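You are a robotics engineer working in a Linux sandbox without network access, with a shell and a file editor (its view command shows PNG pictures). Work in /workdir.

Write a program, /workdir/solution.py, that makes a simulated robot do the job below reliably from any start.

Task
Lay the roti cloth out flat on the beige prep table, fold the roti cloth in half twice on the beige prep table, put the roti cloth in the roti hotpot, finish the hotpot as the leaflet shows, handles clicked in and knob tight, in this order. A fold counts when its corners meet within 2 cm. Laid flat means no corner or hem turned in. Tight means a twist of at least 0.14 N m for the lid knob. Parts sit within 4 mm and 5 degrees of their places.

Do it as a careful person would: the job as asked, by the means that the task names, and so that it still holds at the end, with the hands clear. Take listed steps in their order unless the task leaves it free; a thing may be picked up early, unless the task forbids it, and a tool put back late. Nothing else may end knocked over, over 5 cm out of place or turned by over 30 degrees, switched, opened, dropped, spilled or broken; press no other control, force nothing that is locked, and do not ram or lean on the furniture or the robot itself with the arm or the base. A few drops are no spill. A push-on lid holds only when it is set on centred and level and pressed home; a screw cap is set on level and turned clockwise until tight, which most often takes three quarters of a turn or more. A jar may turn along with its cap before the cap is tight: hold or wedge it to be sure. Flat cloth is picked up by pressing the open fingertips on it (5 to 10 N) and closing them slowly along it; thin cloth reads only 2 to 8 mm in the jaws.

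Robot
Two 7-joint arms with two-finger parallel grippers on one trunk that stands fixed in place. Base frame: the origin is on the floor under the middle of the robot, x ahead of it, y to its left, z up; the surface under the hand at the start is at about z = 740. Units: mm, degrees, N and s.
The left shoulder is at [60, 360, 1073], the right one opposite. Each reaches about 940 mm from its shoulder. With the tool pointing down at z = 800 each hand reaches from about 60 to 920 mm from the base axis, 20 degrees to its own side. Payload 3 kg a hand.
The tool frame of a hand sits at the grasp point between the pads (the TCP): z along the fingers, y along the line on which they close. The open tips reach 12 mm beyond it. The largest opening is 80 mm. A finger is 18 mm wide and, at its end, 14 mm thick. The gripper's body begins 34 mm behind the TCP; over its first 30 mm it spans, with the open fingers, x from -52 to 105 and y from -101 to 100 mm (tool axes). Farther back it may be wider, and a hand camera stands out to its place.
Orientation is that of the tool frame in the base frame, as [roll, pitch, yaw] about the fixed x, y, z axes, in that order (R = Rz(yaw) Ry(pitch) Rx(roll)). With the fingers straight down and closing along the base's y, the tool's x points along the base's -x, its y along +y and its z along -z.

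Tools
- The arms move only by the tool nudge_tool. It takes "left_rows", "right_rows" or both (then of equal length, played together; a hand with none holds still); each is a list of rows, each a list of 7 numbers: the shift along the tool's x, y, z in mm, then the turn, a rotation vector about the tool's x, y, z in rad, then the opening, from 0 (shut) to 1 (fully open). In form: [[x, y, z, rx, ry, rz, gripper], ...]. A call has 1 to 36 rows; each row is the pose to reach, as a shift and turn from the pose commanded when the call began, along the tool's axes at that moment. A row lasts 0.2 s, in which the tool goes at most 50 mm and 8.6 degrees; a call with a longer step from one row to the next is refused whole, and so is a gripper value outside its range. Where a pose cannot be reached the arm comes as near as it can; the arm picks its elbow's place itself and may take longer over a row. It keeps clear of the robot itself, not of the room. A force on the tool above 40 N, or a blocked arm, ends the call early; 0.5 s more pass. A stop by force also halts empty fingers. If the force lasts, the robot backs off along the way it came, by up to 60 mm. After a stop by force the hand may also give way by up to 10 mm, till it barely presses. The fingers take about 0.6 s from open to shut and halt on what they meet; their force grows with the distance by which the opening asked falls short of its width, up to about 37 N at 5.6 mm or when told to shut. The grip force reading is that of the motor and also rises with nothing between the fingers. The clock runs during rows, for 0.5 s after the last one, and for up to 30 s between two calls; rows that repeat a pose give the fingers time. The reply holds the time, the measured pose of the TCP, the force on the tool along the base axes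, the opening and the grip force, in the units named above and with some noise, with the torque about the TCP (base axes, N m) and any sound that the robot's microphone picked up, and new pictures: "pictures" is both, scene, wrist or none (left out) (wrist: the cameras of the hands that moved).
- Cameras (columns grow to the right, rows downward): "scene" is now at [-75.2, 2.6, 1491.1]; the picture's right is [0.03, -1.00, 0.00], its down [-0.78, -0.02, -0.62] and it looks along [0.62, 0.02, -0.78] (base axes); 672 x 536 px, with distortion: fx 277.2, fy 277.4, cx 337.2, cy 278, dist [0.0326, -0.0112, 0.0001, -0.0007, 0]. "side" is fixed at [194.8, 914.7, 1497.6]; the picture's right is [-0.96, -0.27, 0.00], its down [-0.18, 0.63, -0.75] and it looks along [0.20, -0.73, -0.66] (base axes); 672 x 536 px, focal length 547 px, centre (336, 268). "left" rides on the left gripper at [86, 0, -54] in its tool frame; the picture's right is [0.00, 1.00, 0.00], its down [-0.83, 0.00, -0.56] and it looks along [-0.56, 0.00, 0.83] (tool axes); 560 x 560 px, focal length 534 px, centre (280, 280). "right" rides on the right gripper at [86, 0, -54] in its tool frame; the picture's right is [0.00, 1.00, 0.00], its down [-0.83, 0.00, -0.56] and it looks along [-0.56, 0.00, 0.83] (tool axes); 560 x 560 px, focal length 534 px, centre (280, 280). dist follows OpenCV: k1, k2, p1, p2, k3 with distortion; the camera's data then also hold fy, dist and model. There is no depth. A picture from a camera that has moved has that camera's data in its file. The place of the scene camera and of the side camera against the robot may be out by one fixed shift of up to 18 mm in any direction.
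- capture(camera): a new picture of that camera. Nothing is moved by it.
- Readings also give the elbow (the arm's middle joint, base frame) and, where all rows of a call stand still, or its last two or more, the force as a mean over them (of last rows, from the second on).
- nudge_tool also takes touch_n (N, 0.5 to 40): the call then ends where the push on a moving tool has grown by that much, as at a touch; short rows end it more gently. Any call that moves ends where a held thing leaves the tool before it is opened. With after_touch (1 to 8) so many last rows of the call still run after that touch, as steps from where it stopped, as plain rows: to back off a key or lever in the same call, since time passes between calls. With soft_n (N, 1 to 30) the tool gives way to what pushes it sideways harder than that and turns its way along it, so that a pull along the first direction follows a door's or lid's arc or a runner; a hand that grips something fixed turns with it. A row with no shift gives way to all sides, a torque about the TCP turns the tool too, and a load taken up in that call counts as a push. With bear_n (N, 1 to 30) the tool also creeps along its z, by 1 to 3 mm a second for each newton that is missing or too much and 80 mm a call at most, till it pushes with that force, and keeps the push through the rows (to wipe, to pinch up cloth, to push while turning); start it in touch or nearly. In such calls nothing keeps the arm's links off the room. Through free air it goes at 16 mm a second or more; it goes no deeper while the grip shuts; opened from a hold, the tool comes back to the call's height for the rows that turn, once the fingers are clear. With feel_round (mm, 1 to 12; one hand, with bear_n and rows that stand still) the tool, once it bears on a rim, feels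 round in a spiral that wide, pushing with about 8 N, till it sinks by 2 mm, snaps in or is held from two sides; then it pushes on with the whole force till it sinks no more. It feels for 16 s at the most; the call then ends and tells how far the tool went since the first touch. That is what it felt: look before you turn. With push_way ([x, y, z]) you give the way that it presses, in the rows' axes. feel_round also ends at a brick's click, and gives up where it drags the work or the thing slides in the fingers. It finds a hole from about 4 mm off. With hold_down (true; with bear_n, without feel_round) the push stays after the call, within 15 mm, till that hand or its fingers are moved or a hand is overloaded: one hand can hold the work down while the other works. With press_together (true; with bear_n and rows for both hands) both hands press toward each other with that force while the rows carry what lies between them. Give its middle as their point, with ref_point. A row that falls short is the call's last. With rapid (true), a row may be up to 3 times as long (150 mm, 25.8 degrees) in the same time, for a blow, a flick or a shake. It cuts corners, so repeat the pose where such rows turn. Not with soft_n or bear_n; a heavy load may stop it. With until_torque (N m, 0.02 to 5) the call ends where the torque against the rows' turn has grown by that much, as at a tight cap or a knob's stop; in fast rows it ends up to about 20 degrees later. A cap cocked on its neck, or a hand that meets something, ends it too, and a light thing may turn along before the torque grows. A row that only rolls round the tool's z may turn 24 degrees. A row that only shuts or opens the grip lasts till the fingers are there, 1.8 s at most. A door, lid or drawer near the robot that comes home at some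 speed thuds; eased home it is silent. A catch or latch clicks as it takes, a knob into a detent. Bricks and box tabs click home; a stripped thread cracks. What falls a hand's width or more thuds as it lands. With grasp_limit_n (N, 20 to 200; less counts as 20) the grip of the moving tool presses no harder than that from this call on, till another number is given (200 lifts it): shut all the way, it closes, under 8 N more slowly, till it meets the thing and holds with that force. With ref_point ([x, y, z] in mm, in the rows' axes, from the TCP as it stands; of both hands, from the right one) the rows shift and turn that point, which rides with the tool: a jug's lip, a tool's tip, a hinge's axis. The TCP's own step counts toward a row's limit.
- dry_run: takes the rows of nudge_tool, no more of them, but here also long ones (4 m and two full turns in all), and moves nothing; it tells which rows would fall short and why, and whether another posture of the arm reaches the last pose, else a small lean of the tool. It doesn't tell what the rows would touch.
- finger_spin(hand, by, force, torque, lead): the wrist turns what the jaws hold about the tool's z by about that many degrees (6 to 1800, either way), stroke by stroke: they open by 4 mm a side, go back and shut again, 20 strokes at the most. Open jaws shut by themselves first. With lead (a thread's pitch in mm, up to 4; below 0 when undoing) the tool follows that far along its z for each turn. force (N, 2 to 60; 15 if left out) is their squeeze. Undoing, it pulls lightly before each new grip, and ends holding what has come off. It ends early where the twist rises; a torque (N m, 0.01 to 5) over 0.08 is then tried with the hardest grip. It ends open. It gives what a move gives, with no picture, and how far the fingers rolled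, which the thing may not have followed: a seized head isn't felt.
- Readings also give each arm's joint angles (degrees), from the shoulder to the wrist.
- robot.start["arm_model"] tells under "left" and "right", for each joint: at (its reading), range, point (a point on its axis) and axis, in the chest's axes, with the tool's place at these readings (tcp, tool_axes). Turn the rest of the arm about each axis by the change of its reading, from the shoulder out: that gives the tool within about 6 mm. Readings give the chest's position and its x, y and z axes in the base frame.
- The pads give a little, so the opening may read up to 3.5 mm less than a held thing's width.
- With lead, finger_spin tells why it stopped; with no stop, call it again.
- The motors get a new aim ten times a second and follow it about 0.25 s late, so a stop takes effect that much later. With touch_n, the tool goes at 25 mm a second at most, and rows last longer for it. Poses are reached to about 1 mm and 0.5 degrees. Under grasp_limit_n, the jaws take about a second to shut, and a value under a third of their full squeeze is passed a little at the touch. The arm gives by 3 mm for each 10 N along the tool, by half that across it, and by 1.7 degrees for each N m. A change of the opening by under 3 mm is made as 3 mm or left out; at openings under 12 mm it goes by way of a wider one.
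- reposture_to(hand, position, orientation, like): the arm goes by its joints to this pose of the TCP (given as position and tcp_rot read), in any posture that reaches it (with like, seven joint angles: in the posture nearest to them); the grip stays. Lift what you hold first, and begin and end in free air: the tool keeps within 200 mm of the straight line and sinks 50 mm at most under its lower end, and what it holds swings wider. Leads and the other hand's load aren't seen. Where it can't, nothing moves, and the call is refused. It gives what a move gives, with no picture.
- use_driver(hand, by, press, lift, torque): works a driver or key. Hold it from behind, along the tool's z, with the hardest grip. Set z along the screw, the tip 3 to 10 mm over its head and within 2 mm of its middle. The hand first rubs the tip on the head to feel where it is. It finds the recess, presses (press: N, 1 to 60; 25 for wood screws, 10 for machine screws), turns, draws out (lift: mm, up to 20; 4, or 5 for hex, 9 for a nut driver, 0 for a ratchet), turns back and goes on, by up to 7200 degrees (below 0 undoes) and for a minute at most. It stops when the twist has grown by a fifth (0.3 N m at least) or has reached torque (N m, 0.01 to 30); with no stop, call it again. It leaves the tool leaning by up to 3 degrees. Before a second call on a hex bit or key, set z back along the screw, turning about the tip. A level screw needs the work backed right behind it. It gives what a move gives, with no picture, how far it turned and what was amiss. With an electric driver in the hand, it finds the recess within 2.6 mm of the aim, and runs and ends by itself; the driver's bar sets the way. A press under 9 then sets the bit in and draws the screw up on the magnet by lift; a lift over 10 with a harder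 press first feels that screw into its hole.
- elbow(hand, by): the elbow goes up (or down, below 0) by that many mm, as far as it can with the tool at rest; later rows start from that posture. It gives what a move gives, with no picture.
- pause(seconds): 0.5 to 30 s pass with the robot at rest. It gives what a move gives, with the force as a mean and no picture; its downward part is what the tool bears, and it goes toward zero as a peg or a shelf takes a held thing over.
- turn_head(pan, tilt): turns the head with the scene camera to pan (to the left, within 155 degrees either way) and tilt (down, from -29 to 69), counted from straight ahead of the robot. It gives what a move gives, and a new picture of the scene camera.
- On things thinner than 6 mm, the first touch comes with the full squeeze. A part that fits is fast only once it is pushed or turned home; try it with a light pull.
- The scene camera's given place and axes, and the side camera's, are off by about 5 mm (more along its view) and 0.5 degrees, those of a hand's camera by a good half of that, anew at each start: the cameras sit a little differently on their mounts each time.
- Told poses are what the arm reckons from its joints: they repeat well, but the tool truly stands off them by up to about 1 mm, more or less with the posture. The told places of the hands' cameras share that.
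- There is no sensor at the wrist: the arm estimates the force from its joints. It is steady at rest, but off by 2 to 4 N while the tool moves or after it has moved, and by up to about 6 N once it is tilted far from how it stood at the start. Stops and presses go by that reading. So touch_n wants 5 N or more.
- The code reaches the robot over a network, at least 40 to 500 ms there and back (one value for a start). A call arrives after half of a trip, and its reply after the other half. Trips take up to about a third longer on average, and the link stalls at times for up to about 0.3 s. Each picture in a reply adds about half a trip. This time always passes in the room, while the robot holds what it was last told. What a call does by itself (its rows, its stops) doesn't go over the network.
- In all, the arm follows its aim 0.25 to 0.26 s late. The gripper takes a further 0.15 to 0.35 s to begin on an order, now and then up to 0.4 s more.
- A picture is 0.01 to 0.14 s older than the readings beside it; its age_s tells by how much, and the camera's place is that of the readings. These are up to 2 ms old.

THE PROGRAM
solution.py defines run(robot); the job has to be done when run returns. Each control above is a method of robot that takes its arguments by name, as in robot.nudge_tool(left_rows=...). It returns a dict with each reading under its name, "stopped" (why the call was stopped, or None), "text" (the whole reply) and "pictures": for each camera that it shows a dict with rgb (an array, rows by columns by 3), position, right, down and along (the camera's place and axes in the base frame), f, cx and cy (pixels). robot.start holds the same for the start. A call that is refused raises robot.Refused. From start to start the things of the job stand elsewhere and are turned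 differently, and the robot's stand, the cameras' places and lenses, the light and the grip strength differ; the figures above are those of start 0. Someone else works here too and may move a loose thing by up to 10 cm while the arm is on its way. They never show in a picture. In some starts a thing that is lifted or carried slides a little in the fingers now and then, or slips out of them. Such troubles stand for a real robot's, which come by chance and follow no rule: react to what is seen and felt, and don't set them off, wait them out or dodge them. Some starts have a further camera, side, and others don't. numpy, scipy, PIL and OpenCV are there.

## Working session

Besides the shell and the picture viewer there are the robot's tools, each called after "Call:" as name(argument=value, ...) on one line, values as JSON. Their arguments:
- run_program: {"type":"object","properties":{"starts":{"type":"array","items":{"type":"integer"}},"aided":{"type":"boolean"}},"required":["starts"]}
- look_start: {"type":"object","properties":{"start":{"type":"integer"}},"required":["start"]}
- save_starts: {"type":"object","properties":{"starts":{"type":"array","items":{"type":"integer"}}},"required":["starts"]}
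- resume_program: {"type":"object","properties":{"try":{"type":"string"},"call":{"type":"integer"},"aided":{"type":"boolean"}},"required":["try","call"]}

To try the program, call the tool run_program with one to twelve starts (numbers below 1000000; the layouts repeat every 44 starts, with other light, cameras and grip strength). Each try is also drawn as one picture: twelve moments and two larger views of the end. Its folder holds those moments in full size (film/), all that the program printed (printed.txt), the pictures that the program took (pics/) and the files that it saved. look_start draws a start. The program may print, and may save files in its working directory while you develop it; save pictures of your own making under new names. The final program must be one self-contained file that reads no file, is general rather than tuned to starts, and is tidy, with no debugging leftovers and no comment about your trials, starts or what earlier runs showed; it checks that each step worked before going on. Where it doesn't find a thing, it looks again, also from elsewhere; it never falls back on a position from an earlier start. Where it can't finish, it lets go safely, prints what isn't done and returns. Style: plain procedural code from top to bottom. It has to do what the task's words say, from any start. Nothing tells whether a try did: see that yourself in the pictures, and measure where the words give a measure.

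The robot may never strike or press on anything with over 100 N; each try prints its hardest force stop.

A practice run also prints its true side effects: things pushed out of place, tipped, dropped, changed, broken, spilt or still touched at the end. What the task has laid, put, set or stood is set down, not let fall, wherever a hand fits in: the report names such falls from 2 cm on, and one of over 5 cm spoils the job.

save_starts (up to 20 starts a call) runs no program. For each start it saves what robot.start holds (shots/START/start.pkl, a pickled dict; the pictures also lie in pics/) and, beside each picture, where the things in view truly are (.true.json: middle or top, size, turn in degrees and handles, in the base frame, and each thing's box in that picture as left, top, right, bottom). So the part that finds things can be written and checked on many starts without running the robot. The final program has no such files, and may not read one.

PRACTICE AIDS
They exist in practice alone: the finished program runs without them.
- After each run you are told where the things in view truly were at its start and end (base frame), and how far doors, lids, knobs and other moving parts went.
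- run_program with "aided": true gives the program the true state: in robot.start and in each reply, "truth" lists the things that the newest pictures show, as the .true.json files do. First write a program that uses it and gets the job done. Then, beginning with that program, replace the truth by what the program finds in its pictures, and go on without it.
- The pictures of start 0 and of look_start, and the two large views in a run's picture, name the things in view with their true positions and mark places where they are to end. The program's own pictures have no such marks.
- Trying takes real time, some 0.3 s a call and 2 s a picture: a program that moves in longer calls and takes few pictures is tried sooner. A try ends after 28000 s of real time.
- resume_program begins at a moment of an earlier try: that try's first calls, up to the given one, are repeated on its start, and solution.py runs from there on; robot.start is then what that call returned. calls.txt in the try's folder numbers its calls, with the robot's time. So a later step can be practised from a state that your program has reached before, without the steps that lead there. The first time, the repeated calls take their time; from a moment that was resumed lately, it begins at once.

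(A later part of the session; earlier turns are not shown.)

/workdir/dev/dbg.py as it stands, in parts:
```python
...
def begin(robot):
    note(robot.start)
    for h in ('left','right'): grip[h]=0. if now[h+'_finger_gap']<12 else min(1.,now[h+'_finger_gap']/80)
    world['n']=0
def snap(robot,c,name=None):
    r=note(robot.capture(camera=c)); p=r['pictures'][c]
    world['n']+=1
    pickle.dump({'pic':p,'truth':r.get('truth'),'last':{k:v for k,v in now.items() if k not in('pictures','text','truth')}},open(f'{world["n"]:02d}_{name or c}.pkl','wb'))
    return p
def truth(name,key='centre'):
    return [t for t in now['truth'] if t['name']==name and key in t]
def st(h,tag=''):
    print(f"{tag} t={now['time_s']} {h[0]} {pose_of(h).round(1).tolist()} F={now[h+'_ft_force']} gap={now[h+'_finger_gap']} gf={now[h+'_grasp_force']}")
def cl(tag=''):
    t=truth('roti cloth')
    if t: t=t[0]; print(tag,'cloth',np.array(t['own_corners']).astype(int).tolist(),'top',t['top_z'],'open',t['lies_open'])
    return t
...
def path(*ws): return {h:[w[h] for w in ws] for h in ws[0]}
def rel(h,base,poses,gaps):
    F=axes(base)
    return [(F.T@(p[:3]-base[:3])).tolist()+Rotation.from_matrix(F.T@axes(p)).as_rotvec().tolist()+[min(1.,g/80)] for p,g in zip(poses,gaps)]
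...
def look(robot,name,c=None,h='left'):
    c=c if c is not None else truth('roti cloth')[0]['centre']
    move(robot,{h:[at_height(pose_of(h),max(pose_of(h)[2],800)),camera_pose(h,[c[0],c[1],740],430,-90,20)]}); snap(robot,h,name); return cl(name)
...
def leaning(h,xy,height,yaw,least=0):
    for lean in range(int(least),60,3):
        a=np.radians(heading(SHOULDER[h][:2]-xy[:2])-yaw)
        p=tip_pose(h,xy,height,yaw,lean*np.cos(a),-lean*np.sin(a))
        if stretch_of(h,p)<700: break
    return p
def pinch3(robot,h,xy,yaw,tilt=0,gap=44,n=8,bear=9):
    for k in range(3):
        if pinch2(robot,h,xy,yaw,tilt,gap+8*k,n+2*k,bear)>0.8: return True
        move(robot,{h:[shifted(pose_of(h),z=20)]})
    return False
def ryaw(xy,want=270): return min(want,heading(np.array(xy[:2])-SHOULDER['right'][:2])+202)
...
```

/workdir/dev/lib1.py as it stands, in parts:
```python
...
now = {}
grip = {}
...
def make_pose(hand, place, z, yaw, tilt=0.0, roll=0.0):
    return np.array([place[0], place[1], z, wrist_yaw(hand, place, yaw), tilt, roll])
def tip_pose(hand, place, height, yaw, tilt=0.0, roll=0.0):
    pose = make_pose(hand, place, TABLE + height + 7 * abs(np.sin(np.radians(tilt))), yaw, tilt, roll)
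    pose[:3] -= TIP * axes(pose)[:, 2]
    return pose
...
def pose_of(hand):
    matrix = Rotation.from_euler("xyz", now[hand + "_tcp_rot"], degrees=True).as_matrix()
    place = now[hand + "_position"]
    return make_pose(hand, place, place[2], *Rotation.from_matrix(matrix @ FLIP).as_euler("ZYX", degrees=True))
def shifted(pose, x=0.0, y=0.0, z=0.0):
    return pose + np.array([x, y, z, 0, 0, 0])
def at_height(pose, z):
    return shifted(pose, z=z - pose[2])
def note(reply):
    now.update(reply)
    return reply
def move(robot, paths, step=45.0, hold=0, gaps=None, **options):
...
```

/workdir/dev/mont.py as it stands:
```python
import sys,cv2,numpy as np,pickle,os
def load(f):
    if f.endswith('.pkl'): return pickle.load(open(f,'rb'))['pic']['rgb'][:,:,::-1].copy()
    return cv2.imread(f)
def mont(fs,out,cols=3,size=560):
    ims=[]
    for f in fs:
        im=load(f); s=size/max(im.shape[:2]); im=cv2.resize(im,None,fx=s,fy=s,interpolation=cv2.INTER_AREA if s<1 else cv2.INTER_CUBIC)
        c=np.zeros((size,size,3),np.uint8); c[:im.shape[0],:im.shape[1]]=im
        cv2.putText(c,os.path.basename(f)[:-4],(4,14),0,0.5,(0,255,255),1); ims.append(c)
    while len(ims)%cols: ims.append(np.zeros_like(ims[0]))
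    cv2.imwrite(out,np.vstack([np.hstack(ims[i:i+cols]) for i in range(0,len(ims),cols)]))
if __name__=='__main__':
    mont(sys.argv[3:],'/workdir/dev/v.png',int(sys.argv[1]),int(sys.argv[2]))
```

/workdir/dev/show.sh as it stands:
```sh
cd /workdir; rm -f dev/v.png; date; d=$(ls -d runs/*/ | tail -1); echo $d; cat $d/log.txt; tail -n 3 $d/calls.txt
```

View /workdir/dev/v.png

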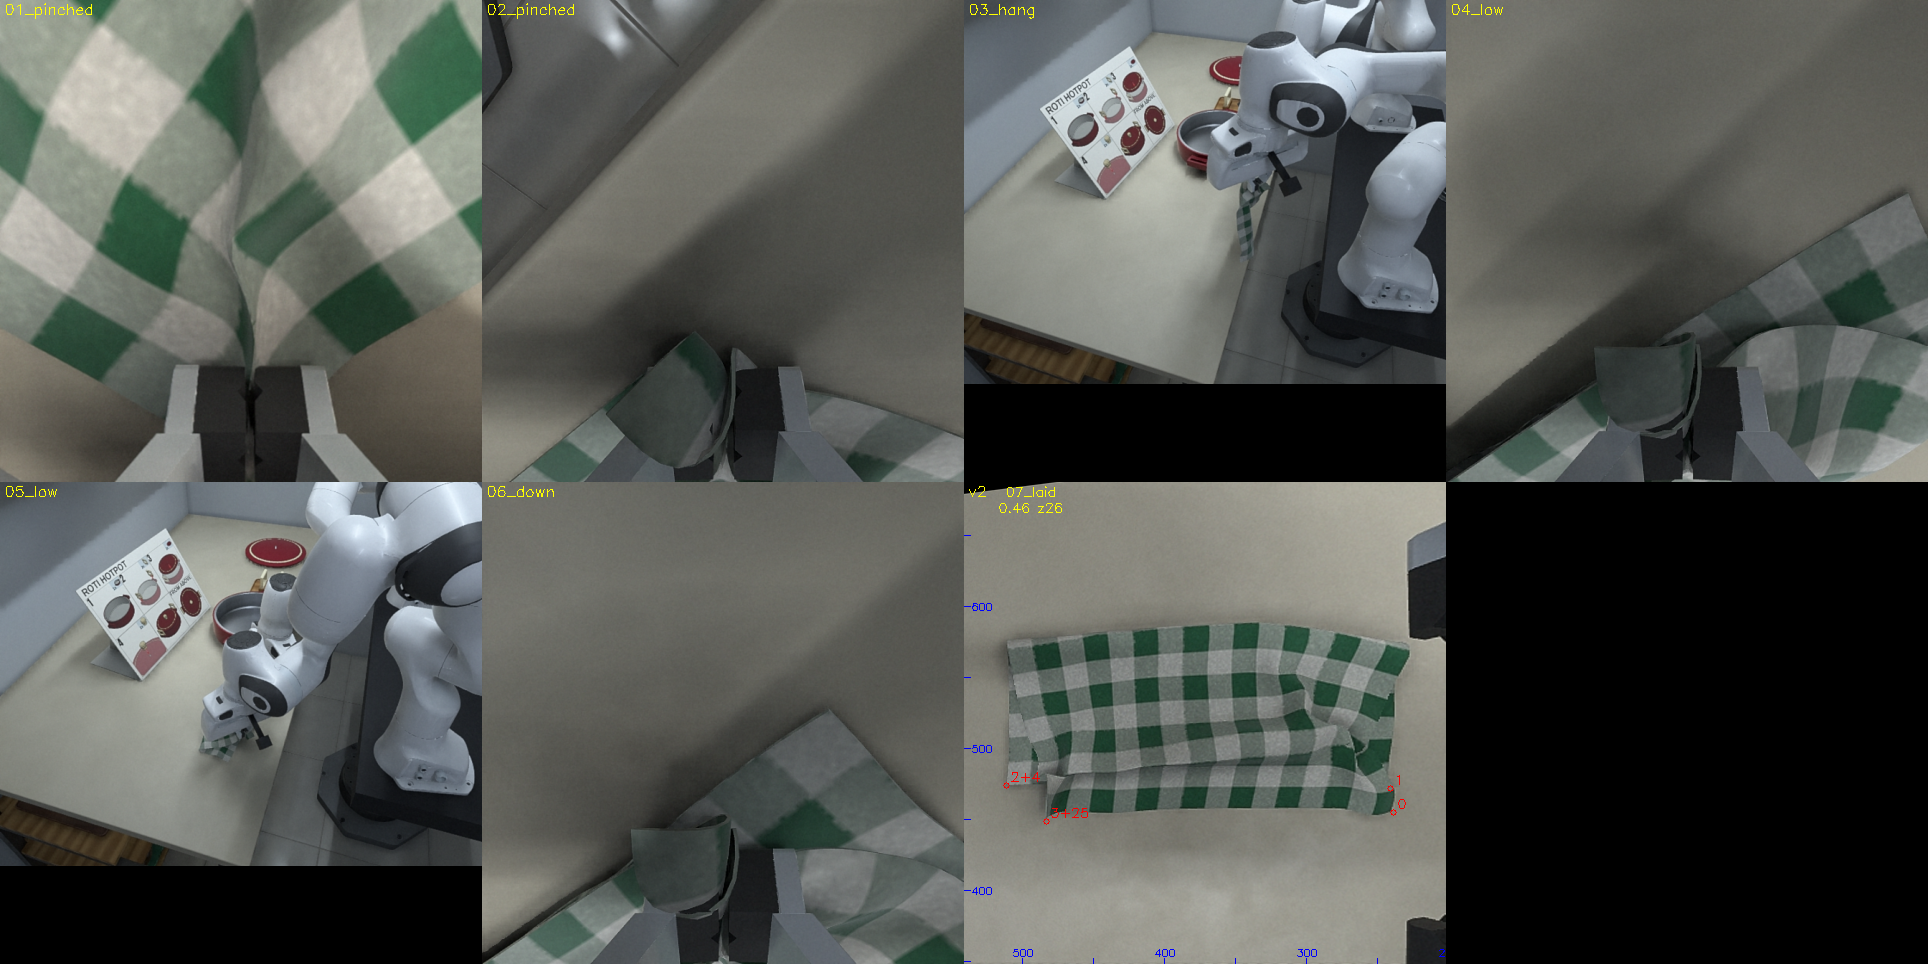

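```bash
cd /workdir; cat > dev/e20.py <<'EOF'
def run(robot):
    begin(robot)
    h='left'
    move(robot,{'right':[make_pose('right',[400,-200],1000,180,0)]})
    pinch3(robot,h,np.array([512,252]),-90,tilt=38,gap=44)
    move(robot,{h:[pose_of(h)]},hold=2); st(h)
    snap(robot,h,'pinched'); c=cl()
    R=122
    ps=[tip_pose(h,[512,376-R*np.cos(np.radians(a))],8+0.85*R*np.sin(np.radians(a)),-90,38-73*a/170) for a in range(10,171,20)]
    move(robot,{h:ps[:5]},step=25); snap(robot,'side','mid'); cl('mid'); st(h)
    move(robot,{h:ps[5:]},step=25); snap(robot,'side','end'); cl('end'); st(h)
    move(robot,{h:[pose_of(h)]},gaps={h:70},hold=4); snap(robot,h,'open'); cl('open')
    move(robot,{h:[shifted(pose_of(h),y=30,z=30)]},step=15)
    c=look(robot,'laid',[520,430])
EOF
cat dev/lib1.py dev/dbg.py dev/e20.py > solution.py
```

```text
(no output)
```

Call:
resume_program(try="runs/029_start7", call=118, aided=true)

```text
start 7: the program ran to its end; ended at 326 s after 14 calls; force stops 0; side effects: none; picture: runs/030_start7/film.png
truly, at the start (base frame, mm): roti cloth middle [613.0, 219.0, 751.0], its own corners [[511.0, 190.0, 741.0], [590.0, 274.0, 741.0], [706.0, 339.0, 741.0], [706.0, 157.0, 741.0]], 36% lying open; beige prep table top [745.0, -80.0, 740.0], turned -90.0 degrees; roti hotpot top [547.0, -14.0, 752.0], turned -6.0 degrees; roti hotpot middle [547.0, -14.0, 775.0], turned -6.0 degrees; hotpot lid middle [605.0, -573.0, 758.0], turned 43.0 degrees; lid knob middle [469.0, -280.0, 758.0], turned -89.0 degrees; hotpot handle middle [517.0, -279.0, 778.0], turned -89.0 degrees; hotpot handle middle [581.0, -278.0, 778.0], turned -89.0 degrees; handle tray middle [529.0, -279.0, 750.0], turned -89.0 degrees; hotpot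 leaflet middle [853.0, 91.0, 873.0], turned -98.0 degrees
truly, at the end (base frame, mm): roti cloth middle [507.0, 429.0, 750.0], its own corners [[446.0, 445.0, 757.0], [415.0, 383.0, 741.0], [476.0, 506.0, 745.0], [443.0, 486.0, 754.0]], 29% lying open; beige prep table top [745.0, -80.0, 740.0], turned -90.0 degrees; roti hotpot top [547.0, -19.0, 752.0], turned -7.0 degrees; roti hotpot middle [547.0, -19.0, 775.0], turned -7.0 degrees; hotpot lid middle [605.0, -573.0, 758.0], turned 43.0 degrees; lid knob middle [469.0, -280.0, 758.0], turned -89.0 degrees; hotpot handle middle [517.0, -279.0, 778.0], turned -89.0 degrees; hotpot handle middle [581.0, -278.0, 778.0], turned -89.0 degrees; handle tray middle [529.0, -279.0, 750.0], turned -89.0 degrees
```

```bash
cd /workdir; . dev/show.sh; python dev/vis.py 1 120 2 $d/*laid.pkl; cp dev/v.png dev/v2.png; python dev/mont.py 4 482 $d/0[1,3,4]*.pkl dev/v2.png
```

```text
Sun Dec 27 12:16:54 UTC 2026
runs/030_start7/
pinched 4.6s t=312.0 l [513.8, 244.8, 756.8, -89.5, 38.1, 0.5] F=[-0.5, 2.9, 9.5] gap=1.7 gf=38.0
 t=313.3 l [513.8, 244.8, 756.8, -89.5, 38.1, 0.5] F=[-0.6, 2.8, 9.6] gap=1.7 gf=38.1
 cloth [[479, 231, 741], [495, 240, 740], [476, 505, 745], [449, 473, 766]] top 773.0 open 0.42
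mid cloth [[475, 314, 809], [448, 272, 757], [476, 505, 745], [449, 474, 766]] top 853.0 open 0.35
 t=316.2 l [512.0, 377.8, 861.5, -89.8, -0.4, -0.2] F=[0.1, -2.0, 4.0] gap=1.7 gf=38.4
end cloth [[448, 444, 759], [415, 384, 741], [476, 506, 745], [443, 484, 756]] top 778.0 open 0.29
 t=318.9 l [512.8, 502.4, 779.7, -90.4, -35.1, -0.1] F=[1.6, -0.5, 1.9] gap=1.7 gf=38.6
open cloth [[446, 445, 757], [415, 383, 741], [476, 506, 745], [443, 486, 754]] top 778.0 open 0.29
laid cloth [[446, 445, 757], [415, 383, 741], [476, 506, 745], [443, 486, 754]] top 778.0 open 0.29
130 323.4 s nudge_tool
131 326.1 s nudge_tool
132 326.2 s capture
```

View /workdir/dev/v.png

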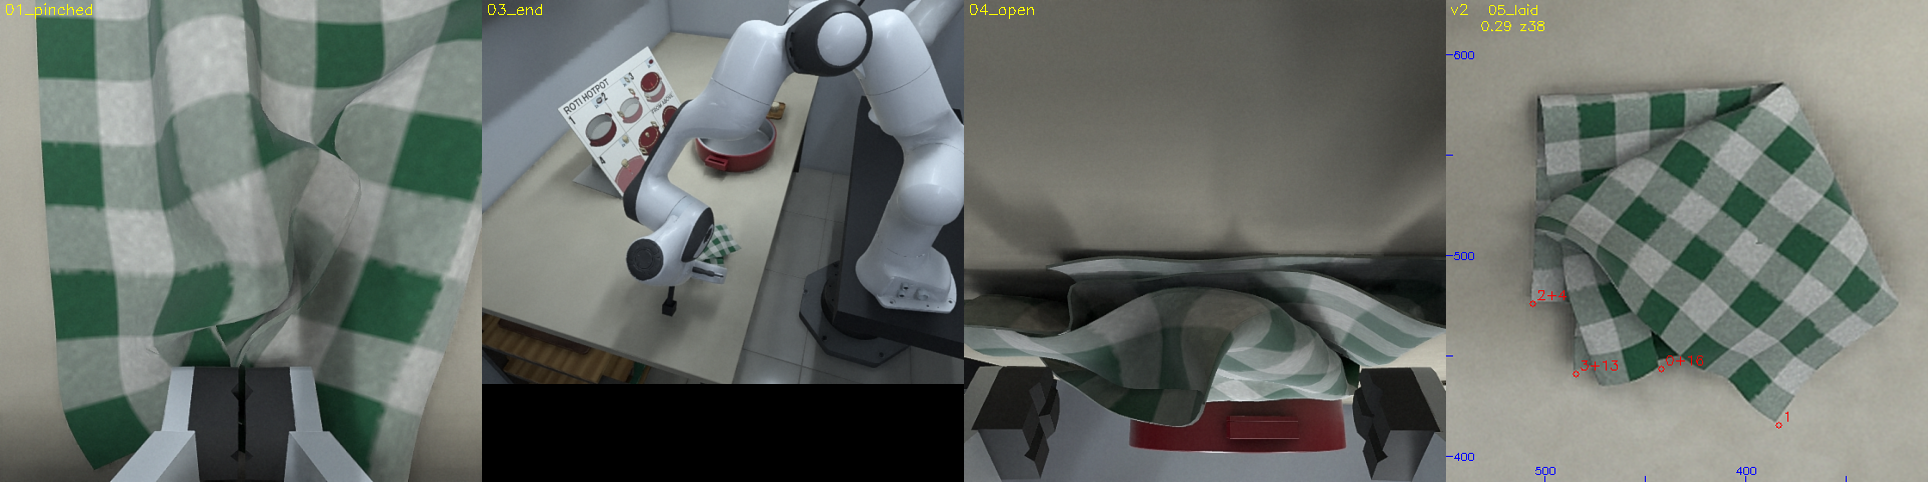

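```bash
cd /workdir; cat >> dev/dbg.py <<'EOF'
def pinchboth(robot,poses,gap=40,n=8,bear=8):
    move(robot,{h:[at_height(p,800),shifted(p,z=8)] for h,p in poses.items()},gaps={h:gap for h in poses})
    move(robot,{h:[p] for h,p in poses.items()})
    t=now['time_s']; R={}
    for h in poses:
        p=pose_of(h); gaps=[gap]*3+[gap*(1-(k+1)/n) for k in range(n)]+[0]*3
        rows=np.array(rel(h,p,[p]*len(gaps),gaps)); rows[3:3+n,0]+=0.15*(np.arange(n)%2*2-1); R[h+'_rows']=rows.tolist(); grip[h]=0
    note(robot.nudge_tool(**R,bear_n=bear))
    for h in poses: st(h,f'pinched {now["time_s"]-t:.1f}s')
EOF
cat > dev/e21.py <<'EOF'
def run(robot):
    begin(robot)
    c=truth('roti cloth')[0]; K=np.array(c['own_corners'])[:,:2]
    move(robot,{'left':[make_pose('left',[500,500],850,-90)],'right':[make_pose('right',[480,150],900,250)]})
    A=(K[0]+K[1])/2+[-2,22]; B=(K[2]+K[3])/2+[-2,-22]
    pinchboth(robot,{'right':tip_pose('right',A,3,257,8),'left':tip_pose('left',B,3,-92,0)})
    snap(robot,'right','pinched');snap(robot,'left','pinched'); c=cl()
    span=np.linalg.norm(A-B)
    def both(x,h,y=240): return {'right':leaning('right',np.array([x,y]),h,ryaw([x,y])+3,9),'left':tip_pose('left',[x,y+span],h,-90,0)}
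    move(robot,path({h:shifted(pose_of(h),z=30) for h in ('left','right')},both(520,150),both(600,165)),step=25,hold=4); st('left'); st('right')
    snap(robot,'side','hang');cl('hang')
    move(robot,path(both(600,125),both(550,100),both(460,25),both(420,10)),step=20); st('left'); st('right')
    snap(robot,'left','down');c=cl('down')
    move(robot,path(both(420,8)),gaps={'left':50,'right':50},hold=3)
    move(robot,{h:[shifted(pose_of(h),z=60)] for h in ('left','right')})
    move(robot,{'right':[make_pose('right',[400,-200],1000,200,0)]})
    c=look(robot,'laid',[480,360])
EOF
cat dev/lib1.py dev/dbg.py dev/e21.py > solution.py
```

```text
(no output)
```

Call:
resume_program(try="runs/028_start7", call=96, aided=true)

```text
start 7: the program ran to its end; ended at 282 s after 15 calls; force stops 0; side effects: none; picture: runs/031_start7/film.png
truly, at the start (base frame, mm): roti cloth middle [613.0, 219.0, 751.0], its own corners [[511.0, 190.0, 741.0], [590.0, 274.0, 741.0], [706.0, 339.0, 741.0], [706.0, 157.0, 741.0]], 36% lying open; beige prep table top [745.0, -80.0, 740.0], turned -90.0 degrees; roti hotpot top [547.0, -14.0, 752.0], turned -6.0 degrees; roti hotpot middle [547.0, -14.0, 775.0], turned -6.0 degrees; hotpot lid middle [605.0, -573.0, 758.0], turned 43.0 degrees; lid knob middle [469.0, -280.0, 758.0], turned -89.0 degrees; hotpot handle middle [517.0, -279.0, 778.0], turned -89.0 degrees; hotpot handle middle [581.0, -278.0, 778.0], turned -89.0 degrees; handle tray middle [529.0, -279.0, 750.0], turned -89.0 degrees; hotpot leaflet middle [853.0, 91.0, 873.0], turned -98.0 degrees
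truly, at the end (base frame, mm): roti cloth middle [468.0, 348.0, 744.0], its own corners [[507.0, 204.0, 741.0], [530.0, 217.0, 743.0], [537.0, 491.0, 741.0], [534.0, 475.0, 741.0]], 50% lying open; beige prep table top [745.0, -80.0, 740.0], turned -90.0 degrees; roti hotpot top [547.0, -19.0, 752.0], turned -7.0 degrees; roti hotpot middle [547.0, -19.0, 775.0], turned -7.0 degrees; hotpot lid middle [605.0, -573.0, 758.0], turned 43.0 degrees; lid knob middle [469.0, -280.0, 758.0], turned -89.0 degrees; hotpot handle middle [517.0, -279.0, 778.0], turned -89.0 degrees; hotpot handle middle [581.0, -278.0, 778.0], turned -89.0 degrees; handle tray middle [529.0, -279.0, 750.0], turned -89.0 degrees
```

```bash
cd /workdir; . dev/show.sh; python dev/vis.py 1 170 1.42 $d/*laid.pkl; cp dev/v.png dev/v2.png; python dev/mont.py 5 390 $d/0[1-4]*.pkl dev/v2.png
```

```text
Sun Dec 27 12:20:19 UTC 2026
runs/031_start7/
pinched 4.5s t=263.9 r [513.9, 227.7, 753.9, 257.1, 8.5, 0.3] F=[1.2, -1.6, 5.8] gap=2.0 gf=38.8
pinched 4.5s t=263.9 l [505.8, 454.7, 753.4, -92.0, 0.1, -0.1] F=[-0.3, -2.2, 9.9] gap=2.0 gf=37.8
 cloth [[404, 198, 742], [622, 210, 742], [623, 485, 741], [392, 467, 752]] top 758.0 open 0.84
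 t=268.1 l [599.5, 468.3, 914.1, -90.1, 0.0, 0.1] F=[-0.4, -0.7, -0.5] gap=2.0 gf=37.6
 t=268.1 r [598.7, 238.2, 914.2, 253.2, 7.8, 3.4] F=[1.1, 0.2, 0.3] gap=2.0 gf=38.1
hang cloth [[582, 207, 803], [610, 225, 788], [604, 491, 782], [584, 480, 787]] top 918.0 open 0.14
 t=272.1 l [419.9, 466.7, 762.8, -89.8, -0.1, -0.4] F=[2.4, 0.6, 2.7] gap=2.0 gf=37.9
 t=272.1 r [420.1, 239.7, 761.6, 263.7, 8.1, 4.2] F=[1.2, -0.1, 1.0] gap=2.0 gf=38.1
down cloth [[508, 204, 741], [526, 218, 743], [537, 492, 741], [535, 476, 741]] top 769.0 open 0.48
laid cloth [[507, 204, 741], [530, 217, 743], [537, 491, 741], [534, 475, 741]] top 771.0 open 0.5
109 278.5 s nudge_tool
110 281.5 s nudge_tool
111 281.6 s capture
```

View /workdir/dev/v.png

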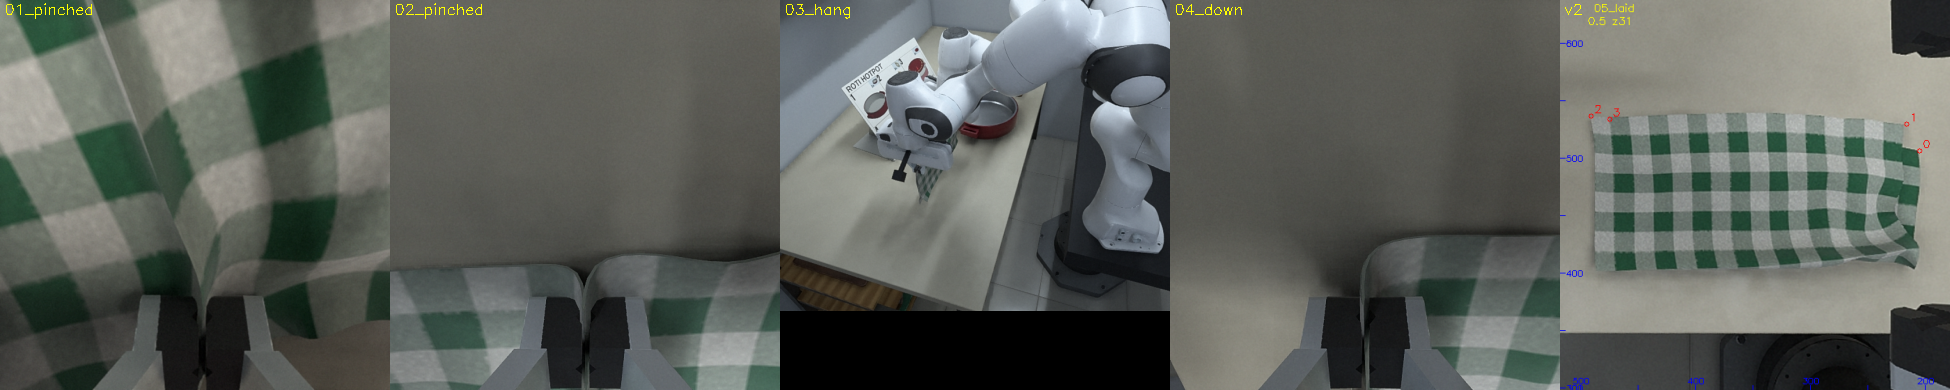

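```bash
cd /workdir; ls dev; cat dev/lib1.py; cat dev/dbg.py
```

```text
dbg.py
e1.py
e10.py
e11.py
e12.py
e13.py
e14.py
e15.py
e16.py
e17.py
e18.py
e19.py
e2.py
e20.py
e21.py
e3.py
e4.py
e5.py
e6.py
e7.py
e8.py
e9.py
lib0.py
lib1.py
m0.png
m12.png
m24.png
m36.png
mont.py
show.sh
summ.py
summ2.py
v.png
v2.png
vis.py
import numpy as np
import cv2
from scipy.spatial.transform import Rotation

TABLE = 740.0
TIP = 12.0
SHOULDER = {"left": np.array([60.0, 360.0, 1073.0]), "right": np.array([60.0, -360.0, 1073.0])}
YAW_MIDDLE = {"left": -45.0, "right": 45.0}
CAMERA_AT = np.array([86.0, 0.0, -54.0])
CAMERA_ALONG = np.array([-0.5616, 0.0, 0.8274])
FLIP = np.diag([-1.0, 1.0, -1.0])
now = {}
grip = {}
world = {}

def unit(v):
    v = np.asarray(v, float)
    return v / max(np.linalg.norm(v), 1e-9)
def heading(v):
    return float(np.degrees(np.arctan2(v[1], v[0])))
def toward(angle):
    return np.array([np.cos(np.radians(angle)), np.sin(np.radians(angle))])
def wrap(angle, period=360.0):
    return (angle + period / 2) % period - period / 2
def axes(pose):
    return Rotation.from_euler("ZYX", pose[3:6], degrees=True).as_matrix() @ FLIP
def wrist_yaw(hand, place, yaw):
    middle = heading(np.asarray(place[:2]) - SHOULDER[hand][:2]) + YAW_MIDDLE[hand]
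    return middle + wrap(yaw - middle)
def make_pose(hand, place, z, yaw, tilt=0.0, roll=0.0):
    return np.array([place[0], place[1], z, wrist_yaw(hand, place, yaw), tilt, roll])
def tip_pose(hand, place, height, yaw, tilt=0.0, roll=0.0):
    pose = make_pose(hand, place, TABLE + height + 7 * abs(np.sin(np.radians(tilt))), yaw, tilt, roll)
    pose[:3] -= TIP * axes(pose)[:, 2]
    return pose
def camera_pose(hand, target, distance, yaw, tilt):
    pose = make_pose(hand, target, target[2], yaw, tilt)
    pose[:3] -= axes(pose) @ (CAMERA_AT + distance * CAMERA_ALONG)
    pose[3] = wrist_yaw(hand, pose, yaw)
    return pose
def pose_of(hand):
    matrix = Rotation.from_euler("xyz", now[hand + "_tcp_rot"], degrees=True).as_matrix()
    place = now[hand + "_position"]
    return make_pose(hand, place, place[2], *Rotation.from_matrix(matrix @ FLIP).as_euler("ZYX", degrees=True))
def shifted(pose, x=0.0, y=0.0, z=0.0):
    return pose + np.array([x, y, z, 0, 0, 0])
def at_height(pose, z):
    return shifted(pose, z=z - pose[2])
def note(reply):
    now.update(reply)
    return reply
def move(robot, paths, step=45.0, hold=0, gaps=None, **options):
    paths = {hand: np.vstack([pose_of(hand), path]) for hand, path in paths.items()}
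    legs = np.max([np.maximum(np.linalg.norm(np.diff(p[:, :3], axis=0), axis=1) / step,
                              np.linalg.norm(np.diff(p[:, 3:], axis=0), axis=1) / 7.5) for p in paths.values()], axis=0)
    marks = np.concatenate([[0], np.cumsum(np.ceil(legs + 1e-6))])
    ticks = np.arange(1, marks[-1] + 1)
    if legs[-1] > 1:
        ticks = np.insert(ticks, len(ticks) - 1, marks[-1] - 0.25)
    ticks = np.concatenate([ticks, np.full(hold, marks[-1])])
    for hand, gap in (gaps or {}).items():
        grip[hand] = gap / 80.0
    tracks = {hand: np.array([np.interp(ticks, marks, column) for column in path.T]).T for hand, path in paths.items()}
    base = {hand: path[0] for hand, path in paths.items()}
    for first in range(0, len(ticks), 36):
        rows = {}
        for hand, track in tracks.items():
            frame = axes(base[hand])
            rows[hand + "_rows"] = [(frame.T @ (p[:3] - base[hand][:3])).tolist()
                                    + Rotation.from_matrix(frame.T @ axes(p)).as_rotvec().tolist() + [grip[hand]]
                                    for p in track[first:first + 36]]
            base[hand] = track[first:first + 36][-1]
        if note(robot.nudge_tool(**rows, **options))["stopped"]:
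            print('stopped:', now['stopped'])
            return False
    for hand in paths:
        e = np.linalg.norm(pose_of(hand)[:3] - paths[hand][-1][:3])
        if e > 4: print(hand, 'off by', round(e, 1), pose_of(hand).round(1).tolist(), paths[hand][-1].round(1).tolist(), [l for l in now['text'].split('\n') if 'reach' in l])
    return True
def nudge(robot, hand, rows, **options):
    grip[hand] = float(rows[-1][6])
    return note(robot.nudge_tool(**{hand + "_rows": np.asarray(rows, float).tolist()}, **options))
def still(gap, count=1):
    return [[0, 0, 0, 0, 0, 0, gap / 80.0]] * count
import pickle, builtins
def print(*a,**k):
    with open('log.txt','a') as f: builtins.print(*a,file=f,**k)
def begin(robot):
    note(robot.start)
    for h in ('left','right'): grip[h]=0. if now[h+'_finger_gap']<12 else min(1.,now[h+'_finger_gap']/80)
    world['n']=0
def snap(robot,c,name=None):
    r=note(robot.capture(camera=c)); p=r['pictures'][c]
    world['n']+=1
    pickle.dump({'pic':p,'truth':r.get('truth'),'last':{k:v for k,v in now.items() if k not in('pictures','text','truth')}},open(f'{world["n"]:02d}_{name or c}.pkl','wb'))
    return p
def truth(name,key='centre'):
    return [t for t in now['truth'] if t['name']==name and key in t]
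def st(h,tag=''):
    print(f"{tag} t={now['time_s']} {h[0]} {pose_of(h).round(1).tolist()} F={now[h+'_ft_force']} gap={now[h+'_finger_gap']} gf={now[h+'_grasp_force']}")
def cl(tag=''):
    t=truth('roti cloth')
    if t: t=t[0]; print(tag,'cloth',np.array(t['own_corners']).astype(int).tolist(),'top',t['top_z'],'open',t['lies_open'])
    return t
def pinch(robot,h,xy,yaw,tilt=0,gap=30,n=8,bear=7):
    p=tip_pose(h,xy,5,yaw,tilt)
    move(robot,{h:[at_height(p,max(min(pose_of(h)[2],900),800)),p]},gaps={h:gap})
    t=now['time_s']
    kw={'push_way':(axes(p).T@[0,0,-1.]).tolist()} if tilt else {}
    nudge(robot,h,still(gap,2)+[still(gap*(1-(k+1)/n))[0] for k in range(n)]+still(0,2),bear_n=bear,**kw)
    st(h,f'pinched {now["time_s"]-t:.1f}s')
def over(robot,h,c,name,dist=450,yaw=0,tilt=30):
    move(robot,{h:[at_height(pose_of(h),max(pose_of(h)[2],830)),camera_pose(h,[c[0],c[1],740],dist,yaw,tilt)]},gaps={h:80}); snap(robot,h,name); return cl(name)
def unpinch(robot,hands,gap=50,n=6,bear=5):
    rows={h+'_rows':still(0,2)+[still(gap*(k+1)/n)[0] for k in range(n)]+still(gap,2) for h in hands}
    for h in hands: grip[h]=gap/80
    t=now['time_s']
    if len(hands)==1:
        kw={'push_way':(axes(pose_of(hands[0])).T@[0,0,-1.]).tolist()}
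    else: kw={}
    note(robot.nudge_tool(**rows,bear_n=bear,**kw))
    for h in hands: st(h,f'unpinched {now["time_s"]-t:.1f}s {now["stopped"]}')
def path(*ws): return {h:[w[h] for w in ws] for h in ws[0]}
def rel(h,base,poses,gaps):
    F=axes(base)
    return [(F.T@(p[:3]-base[:3])).tolist()+Rotation.from_matrix(F.T@axes(p)).as_rotvec().tolist()+[min(1.,g/80)] for p,g in zip(poses,gaps)]
def down(h): return (axes(pose_of(h)).T@[0,0,-1.]).tolist()
def slide(robot,h,a,b,yaw,gap=80,bear=5,step=15,tilt=0):
    p=tip_pose(h,a,4,yaw,tilt)
    move(robot,{h:[at_height(pose_of(h),max(pose_of(h)[2],800)),at_height(p,800),p]},gaps={h:gap})
    t=now['time_s']; p=pose_of(h); d=np.array(b)-a; n=int(np.ceil(np.linalg.norm(d)/step))
    ps=[p]*2+[shifted(p,*(d*(k+1)/n)) for k in range(n)]+[shifted(p,*d)]
    nudge(robot,h,rel(h,p,ps,[gap]*len(ps)),bear_n=bear,push_way=down(h))
    st(h,f'slid {now["time_s"]-t:.1f}s {now["stopped"]}')
def look(robot,name,c=None,h='left'):
    c=c if c is not None else truth('roti cloth')[0]['centre']
    move(robot,{h:[at_height(pose_of(h),max(pose_of(h)[2],800)),camera_pose(h,[c[0],c[1],740],430,-90,20)]}); snap(robot,h,name); return cl(name)
def pinch2(robot,h,xy,yaw,tilt=0,gap=40,n=8,bear=7,h0=3):
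    p=tip_pose(h,xy,h0,yaw,tilt)
    move(robot,{h:[at_height(pose_of(h),max(pose_of(h)[2],790)),at_height(p,790),p]},gaps={h:gap})
    t=now['time_s']; p=pose_of(h)
    gaps=[gap]*3+[gap*(1-(k+1)/n) for k in range(n)]+[0]
    rows=np.array(rel(h,p,[p]*len(gaps),gaps)); rows[3:3+n,0]+=0.15*(np.arange(n)%2*2-1)
    nudge(robot,h,rows,bear_n=bear,push_way=down(h))
    st(h,f'pinched {now["time_s"]-t:.1f}s')
    return now[h+'_finger_gap']
def unpinch2(robot,h,gap=50,n=8,bear=6):
    t=now['time_s']; p=pose_of(h)
    gaps=[0]*3+[12+(gap-12)*k/(n-1) for k in range(n)]+[gap]
    rows=np.array(rel(h,p,[p]*len(gaps),gaps)); rows[3:3+n,0]+=0.15*(np.arange(n)%2*2-1)
    nudge(robot,h,rows,bear_n=bear,push_way=down(h))
    st(h,f'unpinched {now["time_s"]-t:.1f}s')
def stretch_of(h,pose):
    q=pose[:3]-207*axes(pose)[:,2]-SHOULDER[h]; z=axes(pose)[:,2]; along=q@z
    return np.hypot(np.linalg.norm(q-along*z)-88,along)
def leaning(h,xy,height,yaw,least=0):
    for lean in range(int(least),60,3):
        a=np.radians(heading(SHOULDER[h][:2]-xy[:2])-yaw)
        p=tip_pose(h,xy,height,yaw,lean*np.cos(a),-lean*np.sin(a))
        if stretch_of(h,p)<700: break
    return p
def pinch3(robot,h,xy,yaw,tilt=0,gap=44,n=8,bear=9):
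    for k in range(3):
        if pinch2(robot,h,xy,yaw,tilt,gap+8*k,n+2*k,bear)>0.8: return True
        move(robot,{h:[shifted(pose_of(h),z=20)]})
    return False
def ryaw(xy,want=270): return min(want,heading(np.array(xy[:2])-SHOULDER['right'][:2])+202)
def unpinch3(robot,outs,gap=44,n=8,bear=5,slide=22):
    t=now['time_s']; rows={}
    for h,out in outs.items():
        p=pose_of(h); d=toward(out)*slide
        gaps=[0]*2+[12+(gap-12)*k/(n-1) for k in range(n)]+[gap]
        ps=[p]*2+[shifted(p,*(d*(k+1)/n)) for k in range(n)]+[shifted(p,*d)]
        rows[h+'_rows']=rel(h,p,ps,gaps); grip[h]=gap/80
    note(robot.nudge_tool(**rows,bear_n=bear))
    for h in outs: st(h,f'unpinched {now["time_s"]-t:.1f}s {now["stopped"]}')
def pinchboth(robot,poses,gap=40,n=8,bear=8):
    move(robot,{h:[at_height(p,800),shifted(p,z=8)] for h,p in poses.items()},gaps={h:gap for h in poses})
    move(robot,{h:[p] for h,p in poses.items()})
    t=now['time_s']; R={}
    for h in poses:
        p=pose_of(h); gaps=[gap]*3+[gap*(1-(k+1)/n) for k in range(n)]+[0]*3
        rows=np.array(rel(h,p,[p]*len(gaps),gaps)); rows[3:3+n,0]+=0.15*(np.arange(n)%2*2-1); R[h+'_rows']=rows.tolist(); grip[h]=0
    note(robot.nudge_tool(**R,bear_n=bear))
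    for h in poses: st(h,f'pinched {now["time_s"]-t:.1f}s')
```

```bash
cd /workdir; cat dev/e21.py; cat dev/vis.py; cat dev/mont.py; cat dev/show.sh; ls runs | tail -40
```

```text
def run(robot):
    begin(robot)
    c=truth('roti cloth')[0]; K=np.array(c['own_corners'])[:,:2]
    move(robot,{'left':[make_pose('left',[500,500],850,-90)],'right':[make_pose('right',[480,150],900,250)]})
    A=(K[0]+K[1])/2+[-2,22]; B=(K[2]+K[3])/2+[-2,-22]
    pinchboth(robot,{'right':tip_pose('right',A,3,257,8),'left':tip_pose('left',B,3,-92,0)})
    snap(robot,'right','pinched');snap(robot,'left','pinched'); c=cl()
    span=np.linalg.norm(A-B)
    def both(x,h,y=240): return {'right':leaning('right',np.array([x,y]),h,ryaw([x,y])+3,9),'left':tip_pose('left',[x,y+span],h,-90,0)}
    move(robot,path({h:shifted(pose_of(h),z=30) for h in ('left','right')},both(520,150),both(600,165)),step=25,hold=4); st('left'); st('right')
    snap(robot,'side','hang');cl('hang')
    move(robot,path(both(600,125),both(550,100),both(460,25),both(420,10)),step=20); st('left'); st('right')
    snap(robot,'left','down');c=cl('down')
    move(robot,path(both(420,8)),gaps={'left':50,'right':50},hold=3)
    move(robot,{h:[shifted(pose_of(h),z=60)] for h in ('left','right')})
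    move(robot,{'right':[make_pose('right',[400,-200],1000,200,0)]})
    c=look(robot,'laid',[480,360])
import numpy as np, cv2, pickle, glob, os, sys
def project(p,P):
    P=np.asarray(P,float)-p['position']; z=P@p['along']; x=P@p['right']/z; y=P@p['down']/z
    if 'dist' in p:
        k1,k2,p1,p2,k3=p['dist']; r=x*x+y*y; g=1+k1*r+k2*r*r+k3*r**3
        x,y=x*g+2*p1*x*y+p2*(r+2*x*x),y*g+p1*(r+2*y*y)+2*p2*x*y
    return np.stack([p['cx']+p['f']*x,p['cy']+p.get('fy',p['f'])*y],-1)
def top(p,c,half=200,s=1.,z=742):
    n=int(2*half*s); a=half-(np.arange(n)+.5)/s
    X,Y=np.meshgrid(c[0]+a,c[1]+a,indexing='ij')
    uv=(project(p,np.stack([X,Y,np.full_like(X,z)],-1))-.5).astype(np.float32)
    return cv2.remap(p['rgb'],uv[...,0],uv[...,1],cv2.INTER_CUBIC)[:,:,::-1].copy()
def clothview(f,half=200,s=1.):
    d=pickle.load(open(f,'rb')); t=[t for t in (d.get('truth') or []) if t['name']=='roti cloth']
    p=d['pic']
    if t: c=t[0]['centre']
    else: c=p['position']+p['along']*(742-p['position'][2])/p['along'][2]
    im=top(p,c,half,s)
    px=lambda q:(int((half-(q[1]-c[1]))*s),int((half-(q[0]-c[0]))*s))
    for k in range(-1000,1200,50):
        u,v=px([k,k])
        cv2.line(im,(0,v),(6,v),(255,0,0),1); cv2.line(im,(u,im.shape[0]-6),(u,im.shape[0]),(255,0,0),1)
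        if k%100==0:
            cv2.putText(im,str(k),(7,v+4),0,.35,(255,0,0),1); cv2.putText(im,str(k),(u-10,im.shape[0]-8),0,.35,(255,0,0),1)
    if t:
        for i,k in enumerate(t[0]['own_corners']):
            q=p['position']+(np.array(k)-p['position'])*(742-p['position'][2])/(k[2]-p['position'][2])
            u=px(q)
            cv2.circle(im,u,3,(0,0,255),1); cv2.putText(im,f'{i}'+(f'+{int(k[2]-741)}' if k[2]>743 else ''),(u[0]+4,u[1]-4),0,.45,(0,0,255),1)
        cv2.putText(im,f"{t[0].get('lies_open')} z{int(t[0]['top_z']-740)}",(34,30),0,.45,(0,255,255),1)
    cv2.putText(im,f.split('/')[-2].split('_')[-1]+' '+os.path.basename(f)[:-4],(34,14),0,.45,(0,255,255),1)
    return im
def grid(ims,cols,out='/workdir/dev/v.png'):
    ims=list(ims)
    while len(ims)%cols: ims.append(np.zeros_like(ims[0]))
    cv2.imwrite(out,np.vstack([np.hstack(ims[i:i+cols]) for i in range(0,len(ims),cols)]))
if __name__=='__main__':
    grid([clothview(f,int(sys.argv[2]),float(sys.argv[3])) for f in sys.argv[4:]],int(sys.argv[1]))
import sys,cv2,numpy as np,pickle,os
def load(f):
    if f.endswith('.pkl'): return pickle.load(open(f,'rb'))['pic']['rgb'][:,:,::-1].copy()
    return cv2.imread(f)
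def mont(fs,out,cols=3,size=560):
    ims=[]
    for f in fs:
        im=load(f); s=size/max(im.shape[:2]); im=cv2.resize(im,None,fx=s,fy=s,interpolation=cv2.INTER_AREA if s<1 else cv2.INTER_CUBIC)
        c=np.zeros((size,size,3),np.uint8); c[:im.shape[0],:im.shape[1]]=im
        cv2.putText(c,os.path.basename(f)[:-4],(4,14),0,0.5,(0,255,255),1); ims.append(c)
    while len(ims)%cols: ims.append(np.zeros_like(ims[0]))
    cv2.imwrite(out,np.vstack([np.hstack(ims[i:i+cols]) for i in range(0,len(ims),cols)]))
if __name__=='__main__':
    mont(sys.argv[3:],'/workdir/dev/v.png',int(sys.argv[1]),int(sys.argv[2]))
cd /workdir; rm -f dev/v.png; date; d=$(ls -d runs/*/ | tail -1); echo $d; cat $d/log.txt; tail -n 3 $d/calls.txt
007_start10
007_start11
007_start16
007_start2
007_start3
007_start4
007_start5
007_start6
007_start7
007_start8
007_start9
008_start5
009_start8
010_start8
011_start0
012_start8
013_start8
014_start8
015_start5
016_start5
017_start7
018_start7
019_start7
020_start7
021_start7
022_start10
022_start4
022_start5
022_start6
022_start7
022_start8
023_start7
024_start7
025_start7
026_start7
027_start7
028_start7
029_start7
030_start7
031_start7
```

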